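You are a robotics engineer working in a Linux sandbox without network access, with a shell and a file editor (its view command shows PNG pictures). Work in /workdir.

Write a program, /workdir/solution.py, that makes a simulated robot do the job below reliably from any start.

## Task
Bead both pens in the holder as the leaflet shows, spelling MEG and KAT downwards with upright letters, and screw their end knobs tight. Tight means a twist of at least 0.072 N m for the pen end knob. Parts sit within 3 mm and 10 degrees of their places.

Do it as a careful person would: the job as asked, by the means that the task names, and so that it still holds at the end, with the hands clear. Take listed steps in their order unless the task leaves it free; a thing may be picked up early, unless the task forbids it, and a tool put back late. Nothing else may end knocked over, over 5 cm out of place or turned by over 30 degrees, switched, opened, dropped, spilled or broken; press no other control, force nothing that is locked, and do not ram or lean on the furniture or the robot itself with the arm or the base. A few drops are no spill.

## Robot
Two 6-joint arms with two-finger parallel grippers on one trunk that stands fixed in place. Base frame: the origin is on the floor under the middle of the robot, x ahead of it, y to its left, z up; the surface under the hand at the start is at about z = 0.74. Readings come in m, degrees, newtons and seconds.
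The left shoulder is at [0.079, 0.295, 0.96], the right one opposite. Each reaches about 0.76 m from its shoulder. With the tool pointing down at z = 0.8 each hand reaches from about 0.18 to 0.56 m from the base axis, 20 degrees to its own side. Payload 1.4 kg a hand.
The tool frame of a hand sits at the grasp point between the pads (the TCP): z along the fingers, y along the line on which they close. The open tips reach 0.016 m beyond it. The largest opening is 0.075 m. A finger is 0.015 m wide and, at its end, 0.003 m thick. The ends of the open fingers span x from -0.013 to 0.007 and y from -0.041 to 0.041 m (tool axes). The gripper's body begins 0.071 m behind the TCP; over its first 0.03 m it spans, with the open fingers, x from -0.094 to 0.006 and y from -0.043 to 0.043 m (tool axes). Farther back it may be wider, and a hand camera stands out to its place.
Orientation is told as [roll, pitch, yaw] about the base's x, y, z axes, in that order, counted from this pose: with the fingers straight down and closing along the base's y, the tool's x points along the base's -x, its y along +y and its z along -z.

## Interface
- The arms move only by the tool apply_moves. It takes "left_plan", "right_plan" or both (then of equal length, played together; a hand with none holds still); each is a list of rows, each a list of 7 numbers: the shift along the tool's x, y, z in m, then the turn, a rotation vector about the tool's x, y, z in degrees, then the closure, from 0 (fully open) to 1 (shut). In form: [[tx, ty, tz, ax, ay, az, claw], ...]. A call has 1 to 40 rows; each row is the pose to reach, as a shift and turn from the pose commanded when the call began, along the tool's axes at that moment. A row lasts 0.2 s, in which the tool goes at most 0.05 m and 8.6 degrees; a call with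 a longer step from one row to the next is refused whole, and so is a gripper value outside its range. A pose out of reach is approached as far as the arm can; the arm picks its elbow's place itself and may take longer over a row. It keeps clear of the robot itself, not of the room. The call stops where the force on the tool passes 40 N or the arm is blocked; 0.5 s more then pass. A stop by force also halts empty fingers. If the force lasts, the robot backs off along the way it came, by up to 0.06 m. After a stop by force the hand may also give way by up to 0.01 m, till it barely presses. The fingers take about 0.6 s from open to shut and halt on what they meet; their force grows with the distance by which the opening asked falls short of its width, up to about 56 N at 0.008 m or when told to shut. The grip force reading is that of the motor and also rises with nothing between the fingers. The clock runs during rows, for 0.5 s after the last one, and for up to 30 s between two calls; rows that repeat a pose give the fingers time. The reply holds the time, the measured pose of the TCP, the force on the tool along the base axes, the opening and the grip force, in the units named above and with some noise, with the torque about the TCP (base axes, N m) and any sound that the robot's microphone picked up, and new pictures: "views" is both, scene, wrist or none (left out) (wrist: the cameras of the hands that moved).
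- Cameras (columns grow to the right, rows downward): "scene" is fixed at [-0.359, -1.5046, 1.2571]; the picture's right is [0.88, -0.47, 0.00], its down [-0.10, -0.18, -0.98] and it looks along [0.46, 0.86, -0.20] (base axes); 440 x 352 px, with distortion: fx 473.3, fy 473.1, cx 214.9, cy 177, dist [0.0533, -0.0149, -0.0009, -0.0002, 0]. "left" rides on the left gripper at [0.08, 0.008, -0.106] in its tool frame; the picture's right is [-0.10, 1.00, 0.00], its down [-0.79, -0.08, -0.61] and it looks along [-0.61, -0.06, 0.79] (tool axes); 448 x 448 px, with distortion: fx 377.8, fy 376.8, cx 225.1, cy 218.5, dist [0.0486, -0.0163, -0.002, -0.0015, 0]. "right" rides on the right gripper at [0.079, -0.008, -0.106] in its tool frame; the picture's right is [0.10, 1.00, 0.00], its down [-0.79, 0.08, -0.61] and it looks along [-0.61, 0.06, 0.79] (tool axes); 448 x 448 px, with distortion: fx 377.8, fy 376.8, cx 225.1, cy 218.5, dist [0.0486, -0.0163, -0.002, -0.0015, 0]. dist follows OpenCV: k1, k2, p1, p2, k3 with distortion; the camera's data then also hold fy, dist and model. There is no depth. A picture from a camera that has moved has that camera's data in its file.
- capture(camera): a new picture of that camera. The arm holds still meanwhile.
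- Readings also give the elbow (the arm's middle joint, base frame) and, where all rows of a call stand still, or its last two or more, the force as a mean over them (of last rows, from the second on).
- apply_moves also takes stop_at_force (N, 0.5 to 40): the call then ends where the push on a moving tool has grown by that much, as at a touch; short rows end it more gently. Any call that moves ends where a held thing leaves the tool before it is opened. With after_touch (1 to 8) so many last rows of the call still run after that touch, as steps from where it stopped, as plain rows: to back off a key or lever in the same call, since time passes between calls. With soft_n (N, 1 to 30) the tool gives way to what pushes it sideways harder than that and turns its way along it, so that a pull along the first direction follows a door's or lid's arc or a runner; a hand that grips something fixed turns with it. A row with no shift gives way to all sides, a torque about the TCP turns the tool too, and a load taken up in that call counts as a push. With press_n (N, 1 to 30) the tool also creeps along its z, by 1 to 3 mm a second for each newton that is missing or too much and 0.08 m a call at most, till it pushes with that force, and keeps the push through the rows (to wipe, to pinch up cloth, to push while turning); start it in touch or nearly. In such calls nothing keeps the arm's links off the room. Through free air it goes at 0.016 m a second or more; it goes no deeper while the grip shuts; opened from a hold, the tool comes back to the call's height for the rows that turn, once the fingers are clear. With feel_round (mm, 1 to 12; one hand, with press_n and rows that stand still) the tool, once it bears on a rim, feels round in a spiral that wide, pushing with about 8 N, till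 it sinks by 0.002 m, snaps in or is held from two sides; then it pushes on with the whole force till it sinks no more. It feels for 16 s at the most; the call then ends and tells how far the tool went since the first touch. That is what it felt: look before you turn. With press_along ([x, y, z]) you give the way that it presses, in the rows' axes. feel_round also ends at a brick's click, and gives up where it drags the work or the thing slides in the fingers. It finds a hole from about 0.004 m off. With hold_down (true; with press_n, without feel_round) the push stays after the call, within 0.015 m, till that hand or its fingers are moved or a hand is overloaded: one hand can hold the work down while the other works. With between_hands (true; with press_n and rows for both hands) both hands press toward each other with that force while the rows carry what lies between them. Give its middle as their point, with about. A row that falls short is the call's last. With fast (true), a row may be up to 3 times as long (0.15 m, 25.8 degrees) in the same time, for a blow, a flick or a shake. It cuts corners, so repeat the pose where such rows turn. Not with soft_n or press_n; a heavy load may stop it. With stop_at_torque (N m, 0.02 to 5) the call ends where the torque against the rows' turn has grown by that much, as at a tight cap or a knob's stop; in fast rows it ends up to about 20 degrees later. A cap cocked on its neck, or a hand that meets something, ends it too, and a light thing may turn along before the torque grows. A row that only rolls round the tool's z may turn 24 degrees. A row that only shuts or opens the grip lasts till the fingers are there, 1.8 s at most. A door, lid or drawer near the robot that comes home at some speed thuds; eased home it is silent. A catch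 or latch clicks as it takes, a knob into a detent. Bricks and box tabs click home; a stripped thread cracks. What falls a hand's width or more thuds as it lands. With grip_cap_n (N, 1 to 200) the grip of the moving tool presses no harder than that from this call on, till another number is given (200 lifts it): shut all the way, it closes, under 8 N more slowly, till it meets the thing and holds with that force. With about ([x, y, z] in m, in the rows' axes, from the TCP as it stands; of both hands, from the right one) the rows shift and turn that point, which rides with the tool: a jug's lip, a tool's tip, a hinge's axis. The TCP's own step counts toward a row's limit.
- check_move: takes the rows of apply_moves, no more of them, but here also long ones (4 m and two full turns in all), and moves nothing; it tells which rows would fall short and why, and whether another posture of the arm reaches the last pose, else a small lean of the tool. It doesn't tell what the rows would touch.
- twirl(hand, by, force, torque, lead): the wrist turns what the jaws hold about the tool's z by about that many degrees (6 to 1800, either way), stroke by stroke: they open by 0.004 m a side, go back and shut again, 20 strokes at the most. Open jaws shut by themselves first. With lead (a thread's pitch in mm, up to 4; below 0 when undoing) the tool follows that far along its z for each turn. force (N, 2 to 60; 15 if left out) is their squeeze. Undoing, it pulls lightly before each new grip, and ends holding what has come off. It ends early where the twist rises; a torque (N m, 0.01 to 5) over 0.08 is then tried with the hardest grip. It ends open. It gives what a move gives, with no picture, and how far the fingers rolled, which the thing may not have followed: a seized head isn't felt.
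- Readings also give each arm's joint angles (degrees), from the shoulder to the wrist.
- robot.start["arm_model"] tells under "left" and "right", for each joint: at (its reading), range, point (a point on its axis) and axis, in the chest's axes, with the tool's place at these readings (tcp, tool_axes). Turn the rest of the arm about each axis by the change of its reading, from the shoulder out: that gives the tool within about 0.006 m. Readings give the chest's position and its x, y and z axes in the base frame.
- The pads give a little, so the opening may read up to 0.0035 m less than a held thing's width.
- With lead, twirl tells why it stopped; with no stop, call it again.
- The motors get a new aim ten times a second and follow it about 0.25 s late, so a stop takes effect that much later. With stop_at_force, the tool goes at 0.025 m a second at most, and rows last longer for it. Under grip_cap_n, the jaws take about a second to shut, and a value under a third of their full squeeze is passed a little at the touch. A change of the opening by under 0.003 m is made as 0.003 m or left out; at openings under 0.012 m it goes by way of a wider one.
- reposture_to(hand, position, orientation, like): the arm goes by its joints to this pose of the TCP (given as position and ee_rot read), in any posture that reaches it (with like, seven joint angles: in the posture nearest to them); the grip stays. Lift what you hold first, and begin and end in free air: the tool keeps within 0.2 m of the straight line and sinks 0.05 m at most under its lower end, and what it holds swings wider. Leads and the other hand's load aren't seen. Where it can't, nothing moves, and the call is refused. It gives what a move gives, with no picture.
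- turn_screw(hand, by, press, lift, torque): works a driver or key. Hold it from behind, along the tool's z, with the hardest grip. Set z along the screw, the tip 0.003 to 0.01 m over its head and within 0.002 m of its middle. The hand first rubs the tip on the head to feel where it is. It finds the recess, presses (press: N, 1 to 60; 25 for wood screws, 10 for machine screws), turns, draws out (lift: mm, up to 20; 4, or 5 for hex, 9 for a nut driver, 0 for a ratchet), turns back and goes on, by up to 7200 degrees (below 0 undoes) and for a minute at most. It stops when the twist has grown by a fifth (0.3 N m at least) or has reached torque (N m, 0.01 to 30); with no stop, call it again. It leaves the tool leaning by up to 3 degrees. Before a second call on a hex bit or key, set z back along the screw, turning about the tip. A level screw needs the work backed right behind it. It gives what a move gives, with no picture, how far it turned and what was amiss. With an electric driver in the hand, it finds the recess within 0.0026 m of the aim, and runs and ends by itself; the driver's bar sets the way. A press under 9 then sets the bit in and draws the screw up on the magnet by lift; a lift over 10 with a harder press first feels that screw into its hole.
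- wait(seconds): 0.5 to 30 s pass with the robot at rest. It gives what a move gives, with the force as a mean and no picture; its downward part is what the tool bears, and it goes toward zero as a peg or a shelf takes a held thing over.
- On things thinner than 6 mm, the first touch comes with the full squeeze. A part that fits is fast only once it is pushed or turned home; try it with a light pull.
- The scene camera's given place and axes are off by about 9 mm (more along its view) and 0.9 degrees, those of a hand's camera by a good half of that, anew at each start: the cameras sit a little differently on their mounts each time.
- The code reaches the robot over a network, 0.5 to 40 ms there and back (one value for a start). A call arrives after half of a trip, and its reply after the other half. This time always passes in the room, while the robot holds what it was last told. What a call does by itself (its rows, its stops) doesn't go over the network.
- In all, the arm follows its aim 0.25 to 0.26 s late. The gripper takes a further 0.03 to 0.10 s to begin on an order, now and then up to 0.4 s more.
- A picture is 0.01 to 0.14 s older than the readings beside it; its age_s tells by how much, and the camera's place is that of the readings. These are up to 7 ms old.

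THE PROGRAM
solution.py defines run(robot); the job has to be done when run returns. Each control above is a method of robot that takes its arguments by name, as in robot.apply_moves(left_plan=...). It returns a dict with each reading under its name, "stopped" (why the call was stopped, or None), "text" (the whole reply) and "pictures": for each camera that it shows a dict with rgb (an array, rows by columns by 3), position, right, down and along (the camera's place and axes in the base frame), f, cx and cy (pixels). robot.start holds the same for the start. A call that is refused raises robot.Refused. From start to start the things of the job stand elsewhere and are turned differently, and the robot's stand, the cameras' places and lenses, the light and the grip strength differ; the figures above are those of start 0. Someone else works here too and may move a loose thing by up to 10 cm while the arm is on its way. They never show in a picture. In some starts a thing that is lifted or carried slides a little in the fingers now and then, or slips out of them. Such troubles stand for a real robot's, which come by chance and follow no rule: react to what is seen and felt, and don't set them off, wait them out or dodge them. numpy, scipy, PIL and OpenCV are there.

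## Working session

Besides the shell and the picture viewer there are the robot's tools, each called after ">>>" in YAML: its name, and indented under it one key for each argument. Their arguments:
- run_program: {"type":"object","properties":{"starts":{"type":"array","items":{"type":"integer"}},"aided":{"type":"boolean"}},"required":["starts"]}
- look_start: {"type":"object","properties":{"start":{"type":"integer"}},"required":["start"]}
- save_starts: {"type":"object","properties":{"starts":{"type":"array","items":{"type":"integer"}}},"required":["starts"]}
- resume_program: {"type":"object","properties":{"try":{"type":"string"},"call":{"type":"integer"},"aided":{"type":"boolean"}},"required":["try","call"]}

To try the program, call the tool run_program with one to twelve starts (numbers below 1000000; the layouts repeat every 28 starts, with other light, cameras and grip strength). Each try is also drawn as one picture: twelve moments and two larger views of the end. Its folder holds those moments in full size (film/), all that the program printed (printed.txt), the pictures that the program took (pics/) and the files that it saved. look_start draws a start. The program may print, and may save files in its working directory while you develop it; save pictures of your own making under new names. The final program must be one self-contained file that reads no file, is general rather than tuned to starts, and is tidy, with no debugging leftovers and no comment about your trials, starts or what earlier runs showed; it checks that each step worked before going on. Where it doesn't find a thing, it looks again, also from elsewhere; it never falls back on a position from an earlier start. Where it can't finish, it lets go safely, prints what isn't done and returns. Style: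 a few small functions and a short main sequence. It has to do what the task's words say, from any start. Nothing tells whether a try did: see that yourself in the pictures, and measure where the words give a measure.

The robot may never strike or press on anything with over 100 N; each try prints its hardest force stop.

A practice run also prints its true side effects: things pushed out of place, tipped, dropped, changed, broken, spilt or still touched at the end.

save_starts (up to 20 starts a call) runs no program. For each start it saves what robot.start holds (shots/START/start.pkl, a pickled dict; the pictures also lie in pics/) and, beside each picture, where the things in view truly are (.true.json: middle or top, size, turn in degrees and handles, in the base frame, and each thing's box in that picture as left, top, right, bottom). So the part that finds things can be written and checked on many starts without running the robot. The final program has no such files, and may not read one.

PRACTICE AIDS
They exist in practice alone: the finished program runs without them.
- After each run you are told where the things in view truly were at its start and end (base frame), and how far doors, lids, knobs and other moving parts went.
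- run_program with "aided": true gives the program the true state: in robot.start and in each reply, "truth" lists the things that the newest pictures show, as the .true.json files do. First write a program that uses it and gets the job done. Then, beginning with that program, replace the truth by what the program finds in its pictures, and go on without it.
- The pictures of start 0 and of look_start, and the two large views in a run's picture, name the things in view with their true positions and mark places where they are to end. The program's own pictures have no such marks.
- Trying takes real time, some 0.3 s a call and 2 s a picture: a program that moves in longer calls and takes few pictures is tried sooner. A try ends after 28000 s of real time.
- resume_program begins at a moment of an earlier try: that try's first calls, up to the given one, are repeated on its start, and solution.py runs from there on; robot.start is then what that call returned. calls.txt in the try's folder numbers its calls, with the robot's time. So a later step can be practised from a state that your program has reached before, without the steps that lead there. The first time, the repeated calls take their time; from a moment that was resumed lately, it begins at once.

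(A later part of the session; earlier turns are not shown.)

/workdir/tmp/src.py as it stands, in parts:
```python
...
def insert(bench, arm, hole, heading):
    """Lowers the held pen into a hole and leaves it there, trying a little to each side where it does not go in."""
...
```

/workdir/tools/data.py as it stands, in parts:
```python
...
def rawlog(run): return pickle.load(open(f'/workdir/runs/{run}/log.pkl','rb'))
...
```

```bash
cd /workdir && ls runs | tail -14; cat tools/sh.sh tools/brief.sh tools/calls.py tools/lib.py tools/sub.py; cut -c1-200 runs/026_start65/notes.txt | grep -v piece | head -60
```

```text
024_start41
025_start34
026_start39
026_start47
026_start52
026_start53
026_start54
026_start56
026_start57
026_start59
026_start60
026_start61
026_start65
026_start66
sh () 
{ 
    awk -v lo=$2 -v hi=$3 '{ if (match($0,/^\[[0-9]+\]/)) { c=substr($0,2,RLENGTH-2)+0; if (c>=lo && c<=hi) print } }' runs/$1/notes.txt | grep -v checkpoint | sed "s/array(//; s/'yaw', //; s/'tilt', //; s/  */ /g; s/\[ /[/g" | cut -c1-190
}
#!/bin/bash
# brief.sh RUN [extra grep -v pattern]
grep -v "checkpoint\|  grasp\|\] piece\|rod \[\|\] hold\|\] lower\| way \|\] block\|\] pen \|finger str\|calibration\|\] left \[\|\] right \[\|${2:-zzzz}" runs/$1/notes.txt | grep -v "^ \|^Trace\|^$" | sed "s/array(//; s/'yaw', //; s/'tilt', //; s/  */ /g; s/\[ /[/g" | cut -c1-170
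import sys; sys.path.insert(0,'/workdir/tools')
from lib import *
run=sys.argv[1]; lo,hi=int(sys.argv[2]),int(sys.argv[3])
import pickle
log=pickle.load(open(f'/workdir/runs/{run}/log.pkl','rb'))
base=log[0][1].get('base',0)
for i,(n,k,r) in enumerate(log):
    if lo<=i+base<=hi:
        side=[s for s in('left','right') if f'{s}_plan' in k]
        s=side[0] if side else 'left'
        rows=k.get(f'{s}_plan',[])
        print(i+base,n,s,len(rows),np.round(rows[-1],3).tolist() if rows else '',{a:b for a,b in k.items() if 'plan' not in a},'stopped',r.get('stopped'),'pos',r[f'{s}_position'],'J',np.delete(r[f'{s}_joint angles'],2).tolist(),'F',r[f'{s}_force'],'w',r[f'{s}_grip_width'])
        if len(sys.argv)>4: print('    ',r['text'][:int(sys.argv[4])].replace('\n',' | '))
import sys,pickle,glob,json,os,numpy as np,cv2
sys.path.insert(0,'/workdir/tools')
from mont import mont
from plot import scat
np.set_printoptions(precision=4,suppress=True,linewidth=220)
def loadlog(run):
    L=pickle.load(open(f'/workdir/runs/{run}/log.pkl','rb'))
    for n,k,r in L:
        for p in r.get('pictures',{}).values():
            if isinstance(p['rgb'],bytes): p['rgb']=cv2.imdecode(np.frombuffer(p['rgb'],np.uint8),1)
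    return L
def source():
    return ''.join(open(f).read() for f in sorted(glob.glob('/workdir/parts/*.py')))
def use(g):
    open('/workdir/tmp/src.py','w').write(source())
    exec(compile(source(),'/workdir/tmp/src.py','exec'),g)
    g.setdefault('note',lambda *a:None); g.setdefault('checkpoint',lambda *a:None); [g.setdefault(k,lambda *a:None) for k in ('true_offset','true_way','true_things')]
def flip(im): return np.ascontiguousarray(im[::-1,::-1])
class FakeRobot:
    def __init__(s,start): s.start=start
def survey_of(run,g):
    """arms, shots, truth of a recorded run"""
    L=loadlog(run);rb=FakeRobot(L[0][2]);arms=[g['Arm'](rb,'left'),g['Arm'](rb,'right')];shots=[];truth={}
    for n,k,r in L:
        for t in r.get('truth',[]): truth[(t['name'],tuple(np.round(t['centre'],2)))]=t
        if n=='start': continue
        for a in arms:
            if a.name in r.get('pictures',{}): a.reading=r;shots.append(g['Shot'](a,r['pictures'][a.name]))
    return arms,shots,list(truth.values())
S12=[0,3,4,7,9,10,11,19,22,24,25,26]
N12=[1,5,6,8,12,13,14,15,16,17,18,20]
def runof(s): return f'010_start{s}' if s in S12 else f'011_start{s}'
def drawparts(im,sh,parts,frame,g,col=(255,0,0),sc=1):
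    for part in parts:
        hull=cv2.convexHull(((sh.pixels(g['carry'](frame,part))+.5)*sc-.5).astype(np.float32))
        cv2.polylines(im,[np.round(hull*16).astype(np.int32)],True,col,1,cv2.LINE_AA,4)
def shape_of(t,g):
    n=t['name']
    return g['CUBE'] if 'letter' in n else g['ROUND'] if 'round' in n else g['KNOB'] if 'knob' in n else None
def savecal(s,arms,shots,truth):
    for a in arms: a.robot=a.reading=None
    for x in shots:
        for k in ('lab','slopes','clear'): x.__dict__.pop(k,None)
    pickle.dump((arms,shots,truth),open(f'/workdir/tmp/cal_{s}.pkl','wb'))
def loadcal(s): return pickle.load(open(f'/workdir/tmp/cal_{s}.pkl','rb'))
def rigid(A,B):
    from scipy.spatial.transform import Rotation
    a,b=A.mean(0),B.mean(0);R=Rotation.align_vectors(B-b,A-a)[0]
    return R,b-a,(R.apply(A-a)+b-B)
def goldshots(s,g):
    """survey shots with cameras anchored on the truth"""
    arms,shots,truth=survey_of(runof(s),g);G=pickle.load(open(f'/workdir/tmp/goldC_{s}.pkl','rb'))
    for a,m in zip(arms,G[4]): a.mount=m
    for x,c in zip(shots,G[0]): x.tool=c@np.linalg.inv(x.arm.mount)
    return arms,shots,truth
def loadck(run,n,g):
    import types
    m=types.ModuleType('sol');m.__dict__.update(g);sys.modules['sol']=m
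    class U(pickle.Unpickler):
        def persistent_load(s,i): return None
    return U(open(f'/workdir/runs/{run}/ck_{n:04d}.pkl','rb')).load()
def crop(sh,pt,r=40,sc=4,draw=(),g=None):
    u,v=np.round(sh.pixels(pt[None])[0]).astype(int)
    im=cv2.resize(sh.rgb,None,fx=sc,fy=sc,interpolation=cv2.INTER_CUBIC)
    for (parts,frame),col in zip(draw,((0,255,0),(255,0,255),(0,255,255),(255,255,0))): drawparts(im,sh,parts,frame,g,col,sc)
    im=cv2.copyMakeBorder(im,r*sc,r*sc,r*sc,r*sc,0);u=np.clip(u,0,447);v=np.clip(v,0,447)
    return flip(im[v*sc:(v+2*r)*sc,u*sc:(u+2*r)*sc])
def cks(run,tag):
    return [int(l[1:l.index(']')]) for l in open(f'/workdir/runs/{run}/notes.txt') if l.strip().endswith('checkpoint '+tag)]
def ideal_bench(L,g,pens_in=True):
    """a bench built from the true places of a layout, with ideal arms"""
    T=pickle.load(open('/workdir/tmp/truths.pkl','rb'))[L];H=pickle.load(open('/workdir/tmp/holders.pkl','rb'))
    pose,turn,Z,Y,DEG=(g[k] for k in 'pose turn Z Y DEG'.split())
    b=g['Bench'](FakeRobot(pickle.load(open(f'/workdir/shots/{L}/start.pkl','rb'))))
    get=lambda n:[t for t in T if n in t['name']]
    if L==9: b.holder=pose((.357,.385,.786),turn(Z,45*DEG))
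    else:
        hx,hy=H[L][0][:2,3] if L in H else (.505,.05)
        b.holder=pose((hx+.003,round(hy/.05)*.05,.786))
    r=get('pen rack');r=r[0] if r else dict(centre=[.52,.19,.76],yaw=-90)
    b.rack=pose((*r['centre'][:2],.78),turn(Z,(r['yaw']+90)*DEG))
    r=get('peg board');r=r[0] if r else dict(centre=g['carry'](b.holder,np.array([[.015,-.2,0]]))[0],yaw=-90)
    b.board=pose((*r['centre'][:2],.748),turn(Z,(r['yaw']+90)*DEG))
    for t in T:
        if _shape_of(t,g) is None: continue
        n='knob' if 'knob' in t['name'] else t['name'].split()[0]
        b.pieces.append(g['Piece'](n,pose(t['centre'],turn(Z,t['yaw']*DEG)@turn(Y,(90 if t['tilt']>20 else 0)*DEG)),1.5))
    for k,n in enumerate(('pink','teal')):
        b.pens[n]=g['Pen'](n,pose(g['carry'](b.holder,g['SOCKETS'])[k]-.04*Z,b.holder[:3,:3]) if pens_in else pose(g['carry'](b.rack,g['RACK_HOLES'])[k]-.034*Z,b.rack[:3,:3]))
    for a in b.arms:
        m=a.motors_for(g['resting'](a))
        ja=np.insert(m/DEG*[-a.side,1,1,1,a.side,a.side]+[0,0,90,90,90,0],2,0)
        a.reading=dict(a.reading);a.reading[f'{a.name}_joint angles']=ja
    return b
_shape_of=shape_of
def sub(f,*pairs):
    f='/workdir/parts/'+f;s=open(f).read()
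    for a,b in zip(pairs[::2],pairs[1::2]):
        assert a in s,(f,a)
        s=s.replace(a,b)
    open(f,'w').write(s)
def cut(f,a,b,new):
    f='/workdir/parts/'+f;s=open(f).read();i=s.index(a);j=s.index(b,i) if b else len(s)
    open(f,'w').write(s[:i]+new+s[j:])
[64] finger strength 0.86
[64] finger strength 0.86
[64] calibration 2250 3139 0.156 play 0.64
[64] left [-0.1869  0.065  -0.6598 -1.7912  2.3775 -0.1991] [0.     0.0209 0.0014 0.0149 0.015  0.0001] [  78.2831    7.1095 -112.9971]
[64] right [ 0.1531  0.4446 -0.5098 -0.361   0.2217 -2.7393] [0.     0.0198 0.0012 0.0162 0.0175 0.0001] [  79.1614  -10.8994 -108.7612]
[64] block [0.05  0.15  0.046] [0.3627 0.3622 0.7868] [0.0, np.float64(0.87), np.float64(0.24), np.float64(0.51)]
[95] finger strength 0.85
[95] finger strength 0.86
[95] calibration 3098 4668 0.148 play 0.65
[95] left [-0.1629  0.1015 -0.858  -1.5895  2.3961 -0.2399] [-0.      0.0215  0.0008  0.011   0.0161  0.0003] [  78.2173    7.0289 -113.6134]
[95] right [ 0.1294  0.4691 -0.5903 -0.2771  0.2117 -2.7525] [-0.      0.0194  0.001   0.0163  0.0175  0.0001] [  79.1805  -11.0093 -108.8283]
[95] block [0.05  0.15  0.046] [0.3626 0.362  0.7883] [0.0, np.float64(0.89), np.float64(0.51), np.float64(0.14)]
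[95] block [0.06 0.13 0.04] [0.2601 0.5511 0.7825] [0.0, np.float64(0.84), np.float64(0.45), np.float64(0.04)]
[95] block [0.152 0.152 0.006] [0.5141 0.2211 0.7458] [0.0, np.float64(0.85), np.float64(0.18), np.float64(0.32)]
[95] pen pink [0.2742 0.5846 0.7455] [-0.0086 -0.0084  0.9999] 0.54
[95] pen teal [0.2441 0.5232 0.7477] [-0.0124 -0.046   0.9989] 0.48
[95] checkpoint survey
[95] STEP teal
[95]   grasp left teal 12.2 h/t/r/twist/lean [127.  50.   0.   2.  48.]
[95]   grasp right teal inf h/t/r/twist/lean [157. -40.   0.  30. -40.]
[95]   views left [(50, 45, np.float64(1.0), np.float64(0.0)), (-20, 45, np.float64(1.0), np.float64(0.0)), (120, 45, np.float64(1.0), np.float64(0.0))]
[98] TROUBLE the left arm was held up on its way
[99]   views left [(6, 45, np.float64(1.0), np.float64(0.0)), (76, 45, np.float64(1.0), np.float64(0.0))]
[103] stands teal [-0.4  0.7  1.2] -0.0 true (array([-152.,  182.,   -1.]), 'yaw', -24.0, 45, 'tilt', 2, 0)
[103] checkpoint stands
[104]   grasp left teal 12.2 h/t/r/twist/lean [127.  50.   0.   2.  48.]
[104]   grasp right teal inf h/t/r/twist/lean [157. -40.   0.  30. -40.]
[104]   views left [(50, 45, np.float64(1.0), np.float64(0.0)), (-20, 45, np.float64(1.0), np.float64(0.0)), (120, 45, np.float64(1.0), np.float64(0.0))]
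[107] TROUBLE the left arm was held up on its way
[108]   views left [(6, 45, np.float64(1.0), np.float64(0.0)), (76, 45, np.float64(1.0), np.float64(0.0))]
[112] stands teal [0.6 0.1 2.4] -0.0 true (array([-152.,  182.,   -1.]), 'yaw', -24.0, 45, 'tilt', 2, 0)
[112] checkpoint stands
[113]   grasp left teal 12.2 h/t/r/twist/lean [127.  50.   0.   2.  48.]
[113]   grasp right teal inf h/t/r/twist/lean [157. -40.   0.  30. -40.]
[113]   views left [(50, 45, np.float64(1.0), np.float64(0.0)), (-20, 45, np.float64(1.0), np.float64(0.0)), (120, 45, np.float64(1.0), np.float64(0.0))]
[116] TROUBLE the left arm was held up on its way
[117]   views left [(6, 45, np.float64(1.0), np.float64(0.0)), (76, 45, np.float64(1.0), np.float64(0.0))]
[121] stands teal [0.  0.3 2.6] 0.0 true (array([-152.,  182.,   -1.]), 'yaw', -24.0, 45, 'tilt', 2, 0)
[121] checkpoint stands
[122]   grasp left teal 12.2 h/t/r/twist/lean [127.  50.   0.   2.  48.]
[122]   grasp right teal inf h/t/r/twist/lean [157. -40.   0.  30. -40.]
[122]   views left [(50, 45, np.float64(1.0), np.float64(0.0)), (-20, 45, np.float64(1.0), np.float64(0.0)), (120, 45, np.float64(1.0), np.float64(0.0))]
[125] TROUBLE the left arm was held up on its way
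[125] Traceback (most recent call last):
  File "solution.py", line 1752, in run
    globals().get('experiment', _run)(_REC)
    ~~~~~~~~~~~~~~~~~~~~~~~~~~~~~~~~~^^^^^^
  File "solution.py", line 1813, in experiment
    note('STEP', name); step(bench, name)
                        ~~~~^^^^^^^^^^^^^
  File "solution.py", line 1440, in seat_pen
    persist(bench, lambda: insert(bench, fetch(bench, name, socket), socket, bench.heading), lambda: stands_in_holder(bench, pen))
    ~~~~~~~^^^^^^^^^^^^^^^^^^^^^^^^^^^^^^^^^^^^^^^^^^^^^^^^^^^^^^^^^^^^^^^^^^^^^^^^^^^^^^^^^^^^^^^^^^^^^^^^^^^^^^^^^^^^^^^^^^^^^^^
  File "solution.py", line 1434, in persist
    raise Trouble("a step failed again and again")
sol.Trouble: a step failed again and again
```

```bash
cd /workdir && python3 tools/calls.py 026_start65 94 100 400 | cut -c1-700; cat tools/pp.py; python3 tools/pp.py 4 300 026_start65:66-98
```

```text
94 apply_moves left 1 [0.0, 0.0, 0.0, 0.0, 0.0, 0.0, 0.25] {'views': 'wrist'} stopped None pos [0.2475, 0.3998, 0.9775] J [-26.2, -5.6, 110.0, 74.2, 85.8, -25.1] F [1.7, 0.2, 1.5] w 0.0559
     t: 162.7 | left_position: [0.2475, 0.3998, 0.9775] | left_ee_rot: [-3.2, -3.0, 1.1] | left_force: [1.7, 0.2, 1.5] | left_mean force: [2.07, 0.51, 1.16] | left_moment: [-0.02, 0.03, 0.05] | left_grip_width: 0.0559 | left_grasp_force: 0.1 | left_joint angles: [-26.2, -5.6, 0.0, 110.0, 74.2, 85.8, -25.1] | left_elbow: [0.0551, 0.2969, 1.223] | right_position: [0.2087, -0.3119, 1.0679] | right_ee_rot: [0.1, -25.4, 0.1] | rig
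95 apply_moves left 6 [0.037, -0.1, -0.087, -0.35, -19.241, 1.572, 0.25] {} stopped None pos [0.2077, 0.303, 1.0683] J [-5.2, -32.6, 106.8, 83.6, 85.2, -4.8] F [0.1, 1.0, -1.7] w 0.0559
     t: 164.4 | left_position: [0.2077, 0.303, 1.0683] | left_ee_rot: [-2.8, -22.5, 0.0] | left_force: [0.1, 1.0, -1.7] | left_moment: [-0.01, -0.06, -0.03] | left_grip_width: 0.0559 | left_grasp_force: 0.0 | left_joint angles: [-5.2, -32.6, 0.0, 106.8, 83.6, 85.2, -4.8] | left_elbow: [-0.0621, 0.2888, 1.1829] | right_position: [0.2087, -0.3119, 1.0679] | right_ee_rot: [0.1, -25.4, 0.1] | right_force: [0.3, 0.1, 0.1] | right_
96 apply_moves left 17 [0.081, 0.237, 0.132, 9.912, -23.057, 15.143, 0.4] {} stopped None pos [0.1867, 0.5309, 0.9051] J [-80.8, 7.0, 119.8, 65.4, 44.6, -103.8] F [1.3, -0.2, 1.7] w 0.0449
     t: 198.4 | left_position: [0.1867, 0.5309, 0.9051] | left_ee_rot: [-3.2, -46.5, -16.5] | left_force: [1.3, -0.2, 1.7] | left_moment: [-0.03, 0.04, 0.0] | left_grip_width: 0.0449 | left_grasp_force: 0.0 | left_joint angles: [-80.8, 7.0, 0.0, 119.8, 65.4, 44.6, -103.8] | left_elbow: [0.0682, 0.351, 1.222] | right_position: [0.2086, -0.3119, 1.0679] | right_ee_rot: [0.2, -25.3, 0.1] | right_force: [-0.4, -0.3, 0.5] | right_
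97 apply_moves left 1 [0.0, 0.0, 0.0, 0.0, 0.0, 0.0, 0.4] {'views': 'wrist'} stopped None pos [0.1867, 0.5308, 0.9051] J [-80.8, 7.0, 119.8, 65.4, 44.6, -103.8] F [0.5, -0.1, 0.5] w 0.0449
     t: 199.1 | left_position: [0.1867, 0.5308, 0.9051] | left_ee_rot: [-3.3, -46.5, -16.5] | left_force: [0.5, -0.1, 0.5] | left_mean force: [0.49, 0.01, 1.11] | left_moment: [-0.06, 0.01, 0.01] | left_grip_width: 0.0449 | left_grasp_force: 0.0 | left_joint angles: [-80.8, 7.0, 0.0, 119.8, 65.4, 44.6, -103.8] | left_elbow: [0.0682, 0.351, 1.222] | right_position: [0.2086, -0.3119, 1.0679] | right_ee_rot: [0.2, -25.3, 0.1] | 
98 apply_moves left 19 [-0.017, -0.064, 0.039, -48.267, 2.018, -47.562, 0.4] {} stopped None pos [0.2033, 0.4593, 0.9643] J [-48.8, -43.5, 142.1, 40.3, 88.8, -0.9] F [-0.2, 0.7, 1.7] w 0.0449
     t: 203.0 | left_position: [0.2033, 0.4593, 0.9643] | left_ee_rot: [-0.4, -41.1, 47.6] | left_force: [-0.2, 0.7, 1.7] | left_moment: [-0.03, 0.0, -0.03] | left_grip_width: 0.0449 | left_grasp_force: 0.0 | left_joint angles: [-48.8, -43.5, 0.0, 142.1, 40.3, 88.8, -0.9] | left_elbow: [-0.0468, 0.1781, 1.1522] | left hand out of reach, approached as far as the arm can: row 16 (row 16: the arm would meet the robot's bod
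99 apply_moves left 10 [0.014, -0.112, -0.151, 26.8, 19.318, 39.954, 0.4] {} stopped None pos [0.2112, 0.3025, 1.0687] J [-4.0, -31.4, 106.0, 83.6, 86.3, -3.1] F [-0.6, 0.3, -3.4] w 0.0449
     t: 205.7 | left_position: [0.2112, 0.3025, 1.0687] | left_ee_rot: [-2.4, -21.9, 0.6] | left_force: [-0.6, 0.3, -3.4] | left_moment: [-0.01, -0.03, -0.01] | left_grip_width: 0.0449 | left_grasp_force: 0.1 | left_joint angles: [-4.0, -31.4, 0.0, 106.0, 83.6, 86.3, -3.1] | left_elbow: [-0.0571, 0.2921, 1.185] | right_position: [0.2086, -0.3119, 1.0679] | right_ee_rot: [0.2, -25.3, 0.1] | right_force: [-0.2, -0.5, 0.6] | rig
100 apply_moves left 9 [-0.067, 0.028, 0.206, -2.969, -20.091, -3.911, 0.4] {} stopped None pos [0.3509, 0.3233, 0.9025] J [-6.0, -19.5, 146.0, 11.7, 87.6, 0.0] F [0.1, -1.0, 2.3] w 0.0449
     t: 208.4 | left_position: [0.3509, 0.3233, 0.9025] | left_ee_rot: [-2.4, -41.7, 5.9] | left_force: [0.1, -1.0, 2.3] | left_moment: [-0.01, 0.08, 0.02] | left_grip_width: 0.0449 | left_grasp_force: 0.0 | left_joint angles: [-6.0, -19.5, 0.0, 146.0, 11.7, 87.6, 0.0] | left_elbow: [-0.0079, 0.293, 1.209] | right_position: [0.2086, -0.3119, 1.0679] | right_ee_rot: [0.2, -25.3, 0.1] | right_force: [0.3, 0.9, -0.7] | right_mom
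import sys; sys.path.insert(0,'/workdir/tools')
from data import *
# pp.py COLS SIZE RUN:lo-hi ... ; whole pictures
cols,size=int(sys.argv[1]),int(sys.argv[2]);ims=[]
for a in sys.argv[3:]:
    run,r=a.split(':');lo,hi=map(int,r.split('-'));L=rawlog(run);base=L[0][1].get('base',0)
    for i,(n,k,rep) in enumerate(L):
        if lo<=i+base<=hi:
            for c,p in rep.get('pictures',{}).items():
                im=cv2.imdecode(np.frombuffer(p['rgb'],np.uint8),1)
                ims.append(label(cv2.resize(im if c=='scene' else flip(im),(size,size),interpolation=cv2.INTER_AREA),f'{run[-2:]}:{i+base} {c}'))
sheet(ims,cols)
```

```bash
cd /workdir && source tools/sh.sh; grep -n "TROUBLE\|STEP\|SPECIAL" runs/026_start66/notes.txt | cut -c1-200; ls runs/026_start65
```

```text
32:[64] STEP teal
48:[89] STEP pink
125:[173] SPECIAL orange {'blue': np.float64(0.6), 'yellow': np.float64(1.8), 'purple': np.float64(0.3), 'green': np.float64(0.2), 'white': np.float64(13.4), 'red': np.float64(2.6), 'black': np.float6
126:[173] STEP bead
135:[194] TROUBLE the orange piece is not in the fingers
136:[197] TROUBLE the right arm was held up on its way
147:[272] TROUBLE the holder, the rack or the peg board was not found
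152:[339] TROUBLE the holder, the rack or the peg board was not found
153:[339] EXP TROUBLE a step failed again and again          ~~~~~~~~^^^^^^^^^^^^^^^
161:[339] STEP knob
calls.txt
ck_0094.pkl
ck_0103.pkl
ck_0112.pkl
ck_0121.pkl
film
film.png
log.pkl
notes.txt
pics
printed.txt
solution.py
```

```bash
cd /workdir && cat tools/texts.py; python3 - <<'E'
import sys; sys.path.insert(0,'tools')
from data import *
import glob,os,re
for run in sorted(os.listdir('runs')):
    if not os.path.exists(f'runs/{run}/log.pkl') or run[:3]<'012': continue
    L=rawlog(run); base=L[0][1].get('base',0)
    for i,(n,k,r) in enumerate(L):
        t=r.get('text','')
        if 'out of reach' in t or r.get('stopped') and 'force' not in str(r.get('stopped')) and 'torque' not in str(r.get('stopped')):
            s='left' if 'left_plan' in k else 'right'
            m=re.search(r'(left|right) hand out of reach[^|\n]*',t)
            print(run,i+base,s,np.delete(r[f'{s}_joint angles'],2).tolist(),r[f'{s}_elbow'],r[f'{s}_position'],(m.group(0)[50:230] if m else str(r.get('stopped'))[:150]))
E
```

```text
import sys,pickle,glob,re,collections
for run in sorted(glob.glob(f'/workdir/runs/{sys.argv[1]}*')):
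    log=pickle.load(open(f'{run}/log.pkl','rb')); base=log[0][1].get('base',0)
    for i,(n,k,r) in enumerate(log):
        extra=[l for l in r.get('text','').split('\n') if l and not re.match(r'(t|left_|right_|chest|truth|view|picture|left joints allow|right joints allow)',l) and 'pics/' not in l]
        if extra or r.get('stopped'): print(run[-11:],i+base,r.get('stopped'),' | '.join(extra)[:330])
012_start37 95 left [1.4, -22.8, 103.4, 87.6, 87.9, 1.2] [-0.022, 0.302, 1.2029] [0.2156, 0.2893, 1.0586] rm can: row 15 (row 15: joint 4 at its end (1 is at the shoulder); short by 0.016 m and 1.0 degrees)
012_start51 109 left [-0.5, -25.5, 105.2, 87.6, 88.8, -2.4] [-0.034, 0.2991, 1.198] [0.2066, 0.2993, 1.0573] rm can: row 14 (row 14: joint 4 at its end (1 is at the shoulder); short by 0.021 m and 1.0 degrees)
012_start55 110 left [-0.9, -28.6, 104.8, 87.5, 89.3, -3.8] [-0.0462, 0.298, 1.1919] [0.2022, 0.303, 1.0653] rm can: row 14 (row 14: joint 4 at its end (1 is at the shoulder); short by 0.004 m and 0.0 degrees)
016_start55 215 right [33.0, 14.7, 108.2, 7.9, 78.8, -6.2] [0.133, -0.2531, 1.215] [0.4451, -0.0174, 0.9441] arm can: row 1 (row 1: the arm would meet the other arm; short by 0.026 m and 0.0 degrees)
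016_start55 217 right [33.0, 14.7, 108.2, 7.9, 78.8, -6.2] [0.133, -0.2531, 1.215] [0.4453, -0.0172, 0.9444] arm can: row 1 (row 1: the arm would meet the other arm; short by 0.03 m and 0.0 degrees)
016_start55 219 right [33.0, 14.7, 108.2, 7.9, 78.8, -6.2] [0.133, -0.2531, 1.215] [0.4453, -0.0172, 0.9445] arm can: row 1 (row 1: the arm would meet the other arm; short by 0.031 m and 0.0 degrees)
016_start55 221 right [33.0, 14.7, 108.2, 7.9, 78.8, -6.2] [0.133, -0.2531, 1.215] [0.4453, -0.0172, 0.9446] arm can: row 1 (row 1: the arm would meet the other arm; short by 0.033 m and 0.0 degrees)
024_start28 85 left [1.4, -26.2, 104.8, 87.4, 89.6, 0.5] [-0.036, 0.3021, 1.1969] [0.2071, 0.2949, 1.0606] rm can: row 14 (row 14: joint 4 at its end (1 is at the shoulder); short by 0.011 m and 1.0 degrees)
024_start28 122 left [0.3, -26.3, 105.4, 87.4, 88.9, -0.7] [-0.0371, 0.3, 1.1971] [0.2055, 0.2968, 1.0583] rm can: row 12 (row 12: joint 4 at its end (1 is at the shoulder); short by 0.008 m and 1.0 degrees)
024_start28 135 left [-0.5, -25.4, 104.7, 87.6, 88.1, -2.6] [-0.033, 0.2989, 1.1989] [0.2085, 0.2981, 1.059] rm can: row 19 (row 19: joint 4 at its end (1 is at the shoulder); short by 0.006 m and 1.0 degrees)
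024_start28 148 right [-0.3, -27.7, 106.1, 87.5, 90.5, -0.6] [-0.0431, -0.2991, 1.194] [0.201, -0.3029, 1.058] arm can: row 14 (row 14: joint 4 at its end (1 is at the shoulder); short by 0.005 m and 0.0 degrees)
024_start28 173 left [1.4, -23.8, 102.5, 87.5, 88.6, -1.4] [-0.0259, 0.3019, 1.2019] [0.2163, 0.2932, 1.0644] rm can: row 20 (row 20: joint 4 at its end (1 is at the shoulder); short by 0.016 m and 1.0 degrees)
024_start28 180 right [0.3, -27.5, 106.1, 87.6, 90.4, -0.4] [-0.0419, -0.3011, 1.1939] [0.2008, -0.3007, 1.0575] arm can: row 14 (row 14: joint 4 at its end (1 is at the shoulder); short by 0.004 m and 0.0 degrees)
024_start28 211 left [1.4, -25.8, 105.7, 87.6, 88.2, -2.9] [-0.035, 0.3019, 1.1979] [0.2048, 0.2932, 1.0555] rm can: row 8 (row 8: joint 4 at its end (1 is at the shoulder); short by 0.008 m and 3.0 degrees)
024_start28 242 right [3.1, -25.2, 105.2, 87.6, 90.2, -3.1] [-0.032, -0.3048, 1.1992] [0.2067, -0.2951, 1.0561] arm can: row 8 (row 8: joint 4 at its end (1 is at the shoulder); short by 0.013 m and 5.0 degrees)
024_start28 276 left [0.1, -26.0, 105.0, 87.4, 88.7, -1.0] [-0.036, 0.3001, 1.197] [0.2068, 0.2967, 1.0588] rm can: row 12 (row 12: joint 4 at its end (1 is at the shoulder); short by 0.006 m and 0.0 degrees)
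024_start28 277 right [0.7, -27.4, 105.5, 87.6, 90.1, -1.1] [-0.0419, -0.3009, 1.1939] [0.2027, -0.2993, 1.0601] arm can: row 14 (row 14: joint 4 at its end (1 is at the shoulder); short by 0.008 m and 1.0 degrees)
024_start28 306 left [0.0, -26.2, 105.2, 87.5, 89.0, -1.3] [-0.036, 0.2999, 1.197] [0.2059, 0.2979, 1.0586] rm can: row 13 (row 13: joint 4 at its end (1 is at the shoulder); short by 0.007 m and 1.0 degrees)
024_start28 332 right [0.7, -26.4, 105.1, 87.6, 90.6, -0.8] [-0.0371, -0.3011, 1.197] [0.2055, -0.3005, 1.0596] arm can: row 13 (row 13: joint 4 at its end (1 is at the shoulder); short by 0.007 m and 1.0 degrees)
024_start28 368 left [-0.3, -25.8, 104.7, 87.6, 88.6, -1.9] [-0.0348, 0.2991, 1.1979] [0.2074, 0.2984, 1.0597] rm can: row 11 (row 11: joint 4 at its end (1 is at the shoulder); short by 0.008 m and 1.0 degrees)
024_start28 394 right [1.4, -27.3, 105.4, 87.6, 90.4, -0.4] [-0.0411, -0.3019, 1.195] [0.2031, -0.2981, 1.06] arm can: row 13 (row 13: joint 4 at its end (1 is at the shoulder); short by 0.009 m and 1.0 degrees)
024_start28 442 left [-1.2, -26.6, 105.2, 87.4, 88.2, -2.4] [-0.038, 0.2979, 1.1958] [0.2055, 0.2995, 1.0595] rm can: row 13 (row 13: joint 4 at its end (1 is at the shoulder); short by 0.006 m and 0.0 degrees)
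024_start28 443 right [0.5, -26.8, 105.2, 87.3, 90.0, -1.1] [-0.039, -0.301, 1.196] [0.2057, -0.2997, 1.0602] arm can: row 12 (row 12: joint 4 at its end (1 is at the shoulder); short by 0.005 m and 1.0 degrees)
024_start28 484 left [0.5, -25.9, 104.6, 87.6, 88.7, -1.1] [-0.035, 0.3009, 1.198] [0.2075, 0.2958, 1.0604] rm can: row 11 (row 11: joint 4 at its end (1 is at the shoulder); short by 0.007 m and 1.0 degrees)
024_start28 532 left [0.2, -25.8, 104.4, 87.5, 88.7, -1.2] [-0.0351, 0.3, 1.198] [0.2082, 0.2969, 1.0609] rm can: row 13 (row 13: joint 4 at its end (1 is at the shoulder); short by 0.008 m and 1.0 degrees)
024_start28 533 right [-0.1, -26.9, 105.2, 87.4, 89.8, -1.3] [-0.0401, -0.3, 1.1951] [0.2047, -0.3007, 1.0601] arm can: row 12 (row 12: joint 4 at its end (1 is at the shoulder); short by 0.005 m and 1.0 degrees)
024_start28 578 left [-1.1, -25.3, 104.4, 87.6, 88.4, -2.6] [-0.0332, 0.2979, 1.1991] [0.209, 0.3, 1.06] rm can: row 11 (row 11: joint 4 at its end (1 is at the shoulder); short by 0.006 m and 0.0 degrees)
024_start28 579 right [0.6, -26.8, 105.1, 87.5, 89.8, -1.0] [-0.039, -0.301, 1.196] [0.2049, -0.2988, 1.0601] arm can: row 14 (row 14: joint 4 at its end (1 is at the shoulder); short by 0.007 m and 1.0 degrees)
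024_start28 610 right [0.0, -27.6, 105.9, 87.6, 89.9, -1.1] [-0.0418, -0.2998, 1.1941] [0.2011, -0.3006, 1.0587] arm can: row 12 (row 12: joint 4 at its end (1 is at the shoulder); short by 0.004 m and 0.0 degrees)
024_start28 617 left [-0.1, -25.1, 104.5, 87.5, 88.1, -2.0] [-0.0319, 0.3, 1.199] [0.2093, 0.2961, 1.059] rm can: row 19 (row 19: joint 4 at its end (1 is at the shoulder); short by 0.005 m and 1.0 degrees)
024_start28 624 right [0.3, -26.9, 105.7, 87.7, 90.4, 0.0] [-0.039, -0.3001, 1.1951] [0.2028, -0.3006, 1.0582] arm can: row 14 (row 14: joint 4 at its end (1 is at the shoulder); short by 0.004 m and 0.0 degrees)
024_start28 674 left [1.2, -26.1, 105.9, 87.5, 87.8, -3.9] [-0.036, 0.3021, 1.1969] [0.2042, 0.2933, 1.0556] rm can: row 9 (row 9: joint 4 at its end (1 is at the shoulder); short by 0.009 m and 3.0 degrees)
024_start28 705 right [3.7, -25.9, 105.7, 87.6, 90.3, -2.7] [-0.035, -0.3059, 1.197] [0.2044, -0.2937, 1.0561] arm can: row 9 (row 9: joint 4 at its end (1 is at the shoulder); short by 0.012 m and 5.0 degrees)
024_start28 730 left [0.5, -24.7, 103.6, 87.5, 88.3, -1.9] [-0.0301, 0.3009, 1.2] [0.2123, 0.2956, 1.062] rm can: row 20 (row 20: joint 4 at its end (1 is at the shoulder); short by 0.011 m and 1.0 degrees)
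024_start28 733 left [-0.1, -26.7, 105.8, 87.4, 88.7, -1.1] [-0.0389, 0.3002, 1.1961] [0.204, 0.2973, 1.0575] rm can: row 12 (row 12: joint 4 at its end (1 is at the shoulder); short by 0.003 m and 0.0 degrees)
024_start28 758 left [0.5, -25.9, 105.2, 87.5, 88.3, -1.5] [-0.035, 0.3012, 1.1979] [0.2063, 0.2949, 1.0577] rm can: row 19 (row 19: joint 4 at its end (1 is at the shoulder); short by 0.006 m and 1.0 degrees)
024_start28 789 left [0.8, -25.1, 105.2, 87.6, 88.1, -3.9] [-0.0319, 0.301, 1.1989] [0.2073, 0.2954, 1.0559] rm can: row 7 (row 7: joint 4 at its end (1 is at the shoulder); short by 0.009 m and 3.0 degrees)
024_start28 820 right [1.1, -26.4, 105.7, 87.6, 89.6, -3.3] [-0.0371, -0.3017, 1.1962] [0.204, -0.2987, 1.0566] arm can: row 7 (row 7: joint 4 at its end (1 is at the shoulder); short by 0.01 m and 3.0 degrees)
024_start28 834 right [-0.2, -27.9, 106.4, 87.4, 90.3, -0.7] [-0.0438, -0.3001, 1.193] [0.2006, -0.3019, 1.0574] arm can: row 14 (row 14: joint 4 at its end (1 is at the shoulder); short by 0.003 m and 0.0 degrees)
024_start28 853 left [1.2, -25.1, 103.7, 87.4, 88.3, -1.3] [-0.032, 0.3021, 1.199] [0.2117, 0.2927, 1.0625] rm can: row 21 (row 21: joint 4 at its end (1 is at the shoulder); short by 0.011 m and 1.0 degrees)
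024_start28 881 left [-0.3, -24.9, 104.0, 87.5, 88.0, -2.9] [-0.031, 0.3, 1.1989] [0.211, 0.2972, 1.0606] rm can: row 19 (row 19: joint 4 at its end (1 is at the shoulder); short by 0.008 m and 1.0 degrees)
024_start28 912 left [1.2, -25.4, 105.5, 87.5, 87.8, -3.4] [-0.0327, 0.3021, 1.1981] [0.2063, 0.293, 1.0554] rm can: row 8 (row 8: joint 4 at its end (1 is at the shoulder); short by 0.008 m and 3.0 degrees)
024_start28 943 right [1.1, -26.4, 105.8, 87.7, 89.7, -2.6] [-0.0369, -0.3021, 1.1961] [0.2033, -0.2984, 1.0567] arm can: row 8 (row 8: joint 4 at its end (1 is at the shoulder); short by 0.007 m and 3.0 degrees)
024_start28 950 left [0.3, -26.0, 104.8, 87.5, 88.3, -1.9] [-0.036, 0.2999, 1.197] [0.2072, 0.2956, 1.0596] rm can: row 19 (row 19: joint 4 at its end (1 is at the shoulder); short by 0.007 m and 1.0 degrees)
024_start28 957 right [0.1, -27.8, 106.0, 87.6, 90.4, -0.3] [-0.0429, -0.3, 1.1941] [0.2006, -0.3013, 1.0588] arm can: row 14 (row 14: joint 4 at its end (1 is at the shoulder); short by 0.004 m and 0.0 degrees)
024_start28 964 left [0.2, -25.5, 104.8, 87.6, 88.2, -1.8] [-0.0339, 0.3001, 1.1981] [0.2075, 0.296, 1.0589] rm can: row 13 (row 13: joint 4 at its end (1 is at the shoulder); short by 0.008 m and 1.0 degrees)
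024_start28 977 right [1.3, -28.1, 106.7, 87.5, 90.7, 0.5] [-0.0439, -0.3018, 1.193] [0.1991, -0.2987, 1.0566] arm can: row 13 (row 13: joint 4 at its end (1 is at the shoulder); short by 0.005 m and 0.0 degrees)
024_start28 980 left [1.1, -25.6, 104.6, 87.5, 89.1, 0.2] [-0.034, 0.3019, 1.198] [0.2085, 0.2944, 1.0598] rm can: row 12 (row 12: joint 4 at its end (1 is at the shoulder); short by 0.006 m and 1.0 degrees)
024_start28 999 left [-0.3, -24.8, 103.7, 87.5, 88.2, -2.7] [-0.031, 0.2992, 1.1999] [0.2117, 0.2978, 1.0618] rm can: row 20 (row 20: joint 4 at its end (1 is at the shoulder); short by 0.01 m and 1.0 degrees)
024_start28 1037 left [1.6, -25.0, 105.4, 87.5, 87.7, -4.5] [-0.032, 0.3031, 1.199] [0.207, 0.2927, 1.0554] rm can: row 9 (row 9: joint 4 at its end (1 is at the shoulder); short by 0.011 m and 5.0 degrees)
024_start28 1068 right [2.1, -26.6, 106.0, 87.7, 90.0, -2.2] [-0.0381, -0.303, 1.1961] [0.2024, -0.2965, 1.0563] arm can: row 9 (row 9: joint 4 at its end (1 is at the shoulder); short by 0.009 m and 3.0 degrees)
024_start28 1093 left [1.5, -22.3, 101.0, 87.7, 88.4, -1.9] [-0.0199, 0.302, 1.204] [0.2218, 0.2929, 1.0674] rm can: row 21 (row 21: joint 4 at its end (1 is at the shoulder); short by 0.019 m and 2.0 degrees)
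024_start28 1096 left [-0.7, -26.6, 105.3, 87.5, 88.5, -1.6] [-0.038, 0.299, 1.196] [0.2046, 0.2986, 1.0593] rm can: row 12 (row 12: joint 4 at its end (1 is at the shoulder); short by 0.006 m and 0.0 degrees)
024_start29 148 right [49.7, 51.1, 51.2, 41.5, 124.6, 34.5] [0.206, -0.128, 1.126] [0.4922, 0.0955, 0.9289] arm can: row 1 (row 1: the arm would meet the other arm; short by 0.007 m and 0.0 degrees)
024_start29 149 right [49.7, 51.1, 51.2, 41.5, 124.6, 34.5] [0.206, -0.128, 1.126] [0.4922, 0.0955, 0.9289] arm can: row 1 (row 1: the arm would meet the other arm; short by 0.009 m and 0.0 degrees)
024_start29 155 right [49.6, 50.9, 51.2, 41.1, 125.0, 33.9] [0.2059, -0.1289, 1.1261] [0.4948, 0.0939, 0.9317] arm can: row 2 (row 2: the arm would meet the other arm; short by 0.003 m and 0.0 degrees)
024_start29 179 right [49.3, 51.2, 50.8, 41.8, 124.3, 34.2] [0.207, -0.1289, 1.1262] [0.4944, 0.0933, 0.9303] arm can: row 1 (row 1: the arm would meet the other arm; short by 0.006 m and 0.0 degrees)
024_start29 203 right [49.0, 52.5, 48.4, 43.9, 123.3, 34.5] [0.2111, -0.1269, 1.121] [0.4956, 0.0933, 0.9278] arm can: row 1 (row 1: the arm would meet the other arm; short by 0.007 m and 0.0 degrees)
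024_start29 222 right [49.3, 52.3, 48.5, 43.9, 123.7, 34.8] [0.209, -0.1258, 1.1208] [0.4932, 0.0951, 0.9289] arm can: row 1 (row 1: the arm would meet the other arm; short by 0.008 m and 0.0 degrees)
024_start29 280 right [42.1, 39.2, 79.1, 24.9, 118.5, 28.7] [0.1989, -0.175, 1.1652] [0.5002, 0.0149, 0.8939] arm can: row 3 (row 3: the arm would meet the other arm; short by 0.006 m and 0.0 degrees)
024_start29 282 right [42.1, 39.2, 79.2, 24.9, 118.5, 28.7] [0.1989, -0.175, 1.1652] [0.5, 0.0147, 0.8936] arm can: row 1 (row 1: the arm would meet the other arm; short by 0.008 m and 0.0 degrees)
024_start29 283 right [42.1, 39.2, 79.2, 24.9, 118.5, 28.7] [0.1989, -0.175, 1.1652] [0.5, 0.0147, 0.8938] arm can: row 1 (row 1: the arm would meet the other arm; short by 0.022 m and 3.0 degrees)
024_start33 94 right [1.2, -24.6, 104.6, 87.6, 91.3, 1.4] [-0.0302, -0.3019, 1.2] [0.2096, -0.2995, 1.0574] arm can: row 14 (row 14: joint 4 at its end (1 is at the shoulder); short by 0.01 m and 1.0 degrees)
024_start33 101 right [1.4, -24.2, 103.7, 87.6, 90.9, 1.1] [-0.0279, -0.302, 1.201] [0.2127, -0.2979, 1.0602] arm can: row 17 (row 17: joint 4 at its end (1 is at the shoulder); short by 0.012 m and 1.0 degrees)
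024_start33 145 right [18.8, 53.3, 30.7, 87.2, 86.7, -15.5] [0.279, -0.2252, 1.1179] [0.5002, -0.1525, 0.9587] arm can: row 5 (row 5: joint 4 at its end (1 is at the shoulder); short by 0.011 m and 3.0 degrees)
024_start33 163 right [4.0, -23.5, 105.4, 87.5, 90.2, -1.9] [-0.0251, -0.3061, 1.2019] [0.2096, -0.2918, 1.0517] arm can: row 8 (row 8: joint 4 at its end (1 is at the shoulder); short by 0.016 m and 6.0 degrees)
024_start33 228 right [3.6, -23.0, 105.0, 87.6, 90.1, -2.5] [-0.023, -0.305, 1.2032] [0.2108, -0.2928, 1.0521] arm can: row 9 (row 9: joint 4 at its end (1 is at the shoulder); short by 0.015 m and 7.0 degrees)
024_start33 253 right [3.2, -22.7, 101.6, 87.6, 92.8, 3.0] [-0.0219, -0.3049, 1.204] [0.2207, -0.2966, 1.0655] arm can: row 20 (row 20: joint 4 at its end (1 is at the shoulder); short by 0.022 m and 2.0 degrees)
024_start33 290 left [23.6, 62.5, 17.4, 68.2, 63.5, -40.0] [0.293, 0.1979, 1.0821] [0.5724, 0.0221, 0.9667] rm can: row 6 (row 6: the arm can't take that pose from this posture; short by 0.018 m and 4.0 degrees)
024_start33 291 left [-0.3, -27.6, 104.1, 87.8, 90.9, -3.7] [-0.0422, 0.3, 1.1939] [0.2045, 0.306, 1.0667] rm can: row 15 (row 15: joint 4 at its end (1 is at the shoulder); short by 0.01 m and 1.0 degrees)
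024_start33 350 left [41.0, 36.5, 92.0, 15.9, 116.7, 31.0] [0.1939, 0.184, 1.1722] [0.4813, 0.0055, 0.8554] rm can: row 3 (row 3: the arm would meet the other arm; short by 0.004 m and 0.0 degrees)
024_start33 351 left [41.0, 36.5, 92.0, 15.9, 116.6, 31.0] [0.1939, 0.184, 1.1722] [0.4814, 0.0055, 0.8554] rm can: row 1 (row 1: the arm would meet the other arm; short by 0.034 m and 2.0 degrees)
024_start33 354 left [41.0, 36.5, 91.8, 16.1, 116.6, 31.0] [0.1939, 0.184, 1.1722] [0.4817, 0.0056, 0.8565] rm can: row 1 (row 1: the arm would meet the other arm; short by 0.035 m and 0.0 degrees)
024_start34 165 left [3.3, -15.7, 93.4, 87.6, 91.6, 4.6] [0.0093, 0.3029, 1.2139] [0.2536, 0.2899, 1.0815] rm can: row 18 (row 18: joint 4 at its end (1 is at the shoulder); short by 0.007 m and 1.0 degrees)
024_start35 87 left [2.6, -24.8, 104.9, 87.6, 92.5, 0.6] [-0.0301, 0.304, 1.1998] [0.2086, 0.2998, 1.0569] rm can: row 12 (row 12: joint 4 at its end (1 is at the shoulder); short by 0.011 m and 1.0 degrees)
024_start35 110 left [1.3, -23.9, 104.5, 87.6, 91.6, -1.1] [-0.0271, 0.3019, 1.2009] [0.2107, 0.3018, 1.0567] rm can: row 10 (row 10: joint 4 at its end (1 is at the shoulder); short by 0.012 m and 1.0 degrees)
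024_start35 149 left [1.1, -24.9, 105.0, 87.6, 91.3, -1.3] [-0.031, 0.3018, 1.199] [0.2081, 0.3022, 1.0564] rm can: row 10 (row 10: joint 4 at its end (1 is at the shoulder); short by 0.01 m and 1.0 degrees)
024_start35 175 left [2.3, -22.5, 103.3, 87.5, 92.1, 1.5] [-0.021, 0.303, 1.204] [0.2169, 0.2988, 1.0583] rm can: row 18 (row 18: joint 4 at its end (1 is at the shoulder); short by 0.02 m and 1.0 degrees)
024_start35 178 left [2.6, -24.8, 105.0, 87.7, 92.1, 1.0] [-0.0311, 0.3038, 1.2] [0.2079, 0.2985, 1.0562] rm can: row 12 (row 12: joint 4 at its end (1 is at the shoulder); short by 0.009 m and 1.0 degrees)
024_start35 207 left [1.7, -24.3, 104.5, 87.4, 91.9, -0.5] [-0.029, 0.3029, 1.2009] [0.2111, 0.3013, 1.0573] rm can: row 10 (row 10: joint 4 at its end (1 is at the shoulder); short by 0.012 m and 1.0 degrees)
024_start35 239 left [2.6, -24.8, 104.8, 87.6, 92.5, 0.3] [-0.031, 0.3041, 1.2001] [0.2094, 0.3002, 1.0573] rm can: row 11 (row 11: joint 4 at its end (1 is at the shoulder); short by 0.012 m and 1.0 degrees)
024_start35 253 left [18.4, 53.8, 30.9, 87.8, 87.1, -18.6] [0.2812, 0.2258, 1.116] [0.4994, 0.1593, 0.9541] rm can: row 5 (row 5: joint 4 at its end (1 is at the shoulder); short by 0.01 m and 3.0 degrees)
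024_start35 261 left [47.4, 42.5, 50.3, 88.0, 99.6, 60.0] [0.1941, 0.1541, 1.155] [0.3377, -0.0158, 0.959] rm can: row 2 (row 2: joint 4 at its end (1 is at the shoulder); short by 0.01 m and 3.0 degrees)
024_start35 271 left [3.7, -22.6, 104.9, 87.7, 90.6, -5.0] [-0.021, 0.305, 1.2039] [0.2119, 0.2957, 1.0514] rm can: row 8 (row 8: joint 4 at its end (1 is at the shoulder); short by 0.015 m and 6.0 degrees)
024_start35 305 left [3.0, -24.6, 104.5, 87.6, 92.2, 1.4] [-0.0301, 0.3051, 1.1998] [0.21, 0.2977, 1.058] rm can: row 12 (row 12: joint 4 at its end (1 is at the shoulder); short by 0.012 m and 1.0 degrees)
024_start35 318 left [25.4, 53.1, 31.3, 87.4, 87.2, -18.7] [0.269, 0.2011, 1.1181] [0.48, 0.107, 0.9574] rm can: row 5 (row 5: joint 4 at its end (1 is at the shoulder); short by 0.01 m and 3.0 degrees)
024_start35 336 left [4.5, -22.7, 104.8, 87.6, 90.7, -4.5] [-0.022, 0.306, 1.204] [0.2121, 0.2936, 1.0524] rm can: row 9 (row 9: joint 4 at its end (1 is at the shoulder); short by 0.016 m and 7.0 degrees)
024_start35 370 left [1.6, -24.9, 105.2, 87.5, 91.4, -0.5] [-0.0309, 0.302, 1.1991] [0.2079, 0.3006, 1.0556] rm can: row 12 (row 12: joint 4 at its end (1 is at the shoulder); short by 0.007 m and 1.0 degrees)
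024_start35 391 left [37.7, 42.4, 50.9, 87.7, 97.8, 51.6] [0.2171, 0.179, 1.1551] [0.3811, 0.0375, 0.9577] rm can: row 3 (row 3: joint 4 at its end (1 is at the shoulder); short by 0.01 m and 3.0 degrees)
024_start35 401 left [2.1, -23.2, 105.2, 87.5, 90.2, -5.3] [-0.0241, 0.3028, 1.203] [0.2111, 0.2992, 1.0519] rm can: row 7 (row 7: joint 4 at its end (1 is at the shoulder); short by 0.014 m and 5.0 degrees)
024_start35 435 left [2.8, -24.1, 104.3, 87.4, 92.3, 1.2] [-0.0281, 0.3041, 1.2009] [0.2119, 0.2982, 1.0579] rm can: row 12 (row 12: joint 4 at its end (1 is at the shoulder); short by 0.011 m and 1.0 degrees)
024_start36 1424 left [28.0, 21.6, 97.8, 20.4, 100.0, 17.9] [0.164, 0.2451, 1.2048] [0.4942, 0.087, 0.9273] stopped in row 5 (left hand): the held thing left the tool; the commanded pose is now the measured one
024_start36 1443 left [26.0, 21.5, 97.9, 19.5, 93.6, 10.5] [0.1652, 0.2489, 1.2058] [0.4973, 0.0894, 0.9279] stopped in row 2 (left hand): the held thing left the tool; the commanded pose is now the measured one
024_start36 1461 left [27.9, 20.8, 99.3, 19.3, 99.7, 18.1] [0.16, 0.247, 1.2071] [0.4915, 0.088, 0.9264] stopped in row 5 (left hand): the held thing left the tool; the commanded pose is now the measured one
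024_start40 379 left [41.6, 35.1, 95.1, 13.6, 116.5, 30.9] [0.188, 0.186, 1.176] [0.4732, 0.0055, 0.8534] rm can: row 4 (row 4: the arm would meet the other arm; short by 0.007 m and 0.0 degrees)
024_start40 380 left [41.5, 34.9, 95.3, 13.6, 116.5, 30.8] [0.1881, 0.1869, 1.1759] [0.473, 0.0065, 0.8536] rm can: row 1 (row 1: the arm would meet the other arm; short by 0.031 m and 2.0 degrees)
024_start41 65 right [66.2, 57.0, 42.8, 46.2, 124.4, 40.8] [0.157, -0.079, 1.1041] [0.3636, 0.2141, 0.9145] arm can: row 20 (row 20: the arm would meet the other arm; short by 0.029 m and 2.0 degrees)
024_start41 70 right [65.6, 55.8, 44.4, 46.2, 123.7, 40.5] [0.1579, -0.0829, 1.1079] [0.3653, 0.2078, 0.9157] arm can: row 20 (row 20: the arm would meet the other arm; short by 0.036 m and 2.0 degrees)
024_start41 75 right [65.0, 54.2, 45.4, 46.6, 123.5, 40.3] [0.1591, -0.088, 1.114] [0.3687, 0.2012, 0.9244] arm can: row 19 (row 19: the arm would meet the other arm; short by 0.015 m and 1.0 degrees)
024_start41 80 right [65.4, 55.3, 44.9, 46.0, 123.5, 40.3] [0.159, -0.0841, 1.11] [0.3664, 0.2067, 0.9177] arm can: row 19 (row 19: the arm would meet the other arm; short by 0.007 m and 0.0 degrees)
026_start65 98 left [-48.8, -43.5, 142.1, 40.3, 88.8, -0.9] [-0.0468, 0.1781, 1.1522] [0.2033, 0.4593, 0.9643] rm can: row 16 (row 16: the arm would meet the robot's body; short by 0.024 m and 2.0 degrees)
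026_start65 107 left [-48.2, -43.5, 142.1, 40.2, 89.4, 0.1] [-0.048, 0.179, 1.151] [0.2041, 0.4588, 0.9646] rm can: row 16 (row 16: the arm would meet the robot's body; short by 0.024 m and 2.0 degrees)
026_start65 116 left [-49.4, -43.1, 142.1, 40.2, 88.2, -1.3] [-0.045, 0.1779, 1.1532] [0.2028, 0.4601, 0.963] rm can: row 16 (row 16: the arm would meet the robot's body; short by 0.024 m and 2.0 degrees)
026_start65 125 left [-49.5, -43.7, 141.5, 42.0, 88.0, -2.9] [-0.0456, 0.1769, 1.1507] [0.1991, 0.4573, 0.965] rm can: row 15 (row 15: the arm would meet the robot's body; short by 0.004 m and 3.0 degrees)
026_start66 197 right [6.3, 90.9, 15.6, 25.9, 63.5, -73.9] [0.342, -0.2691, 0.9561] [0.7579, -0.1862, 0.7722] arm can: row 3 (row 3: the arm is stretched; short by 0.012 m and 0.0 degrees)
```

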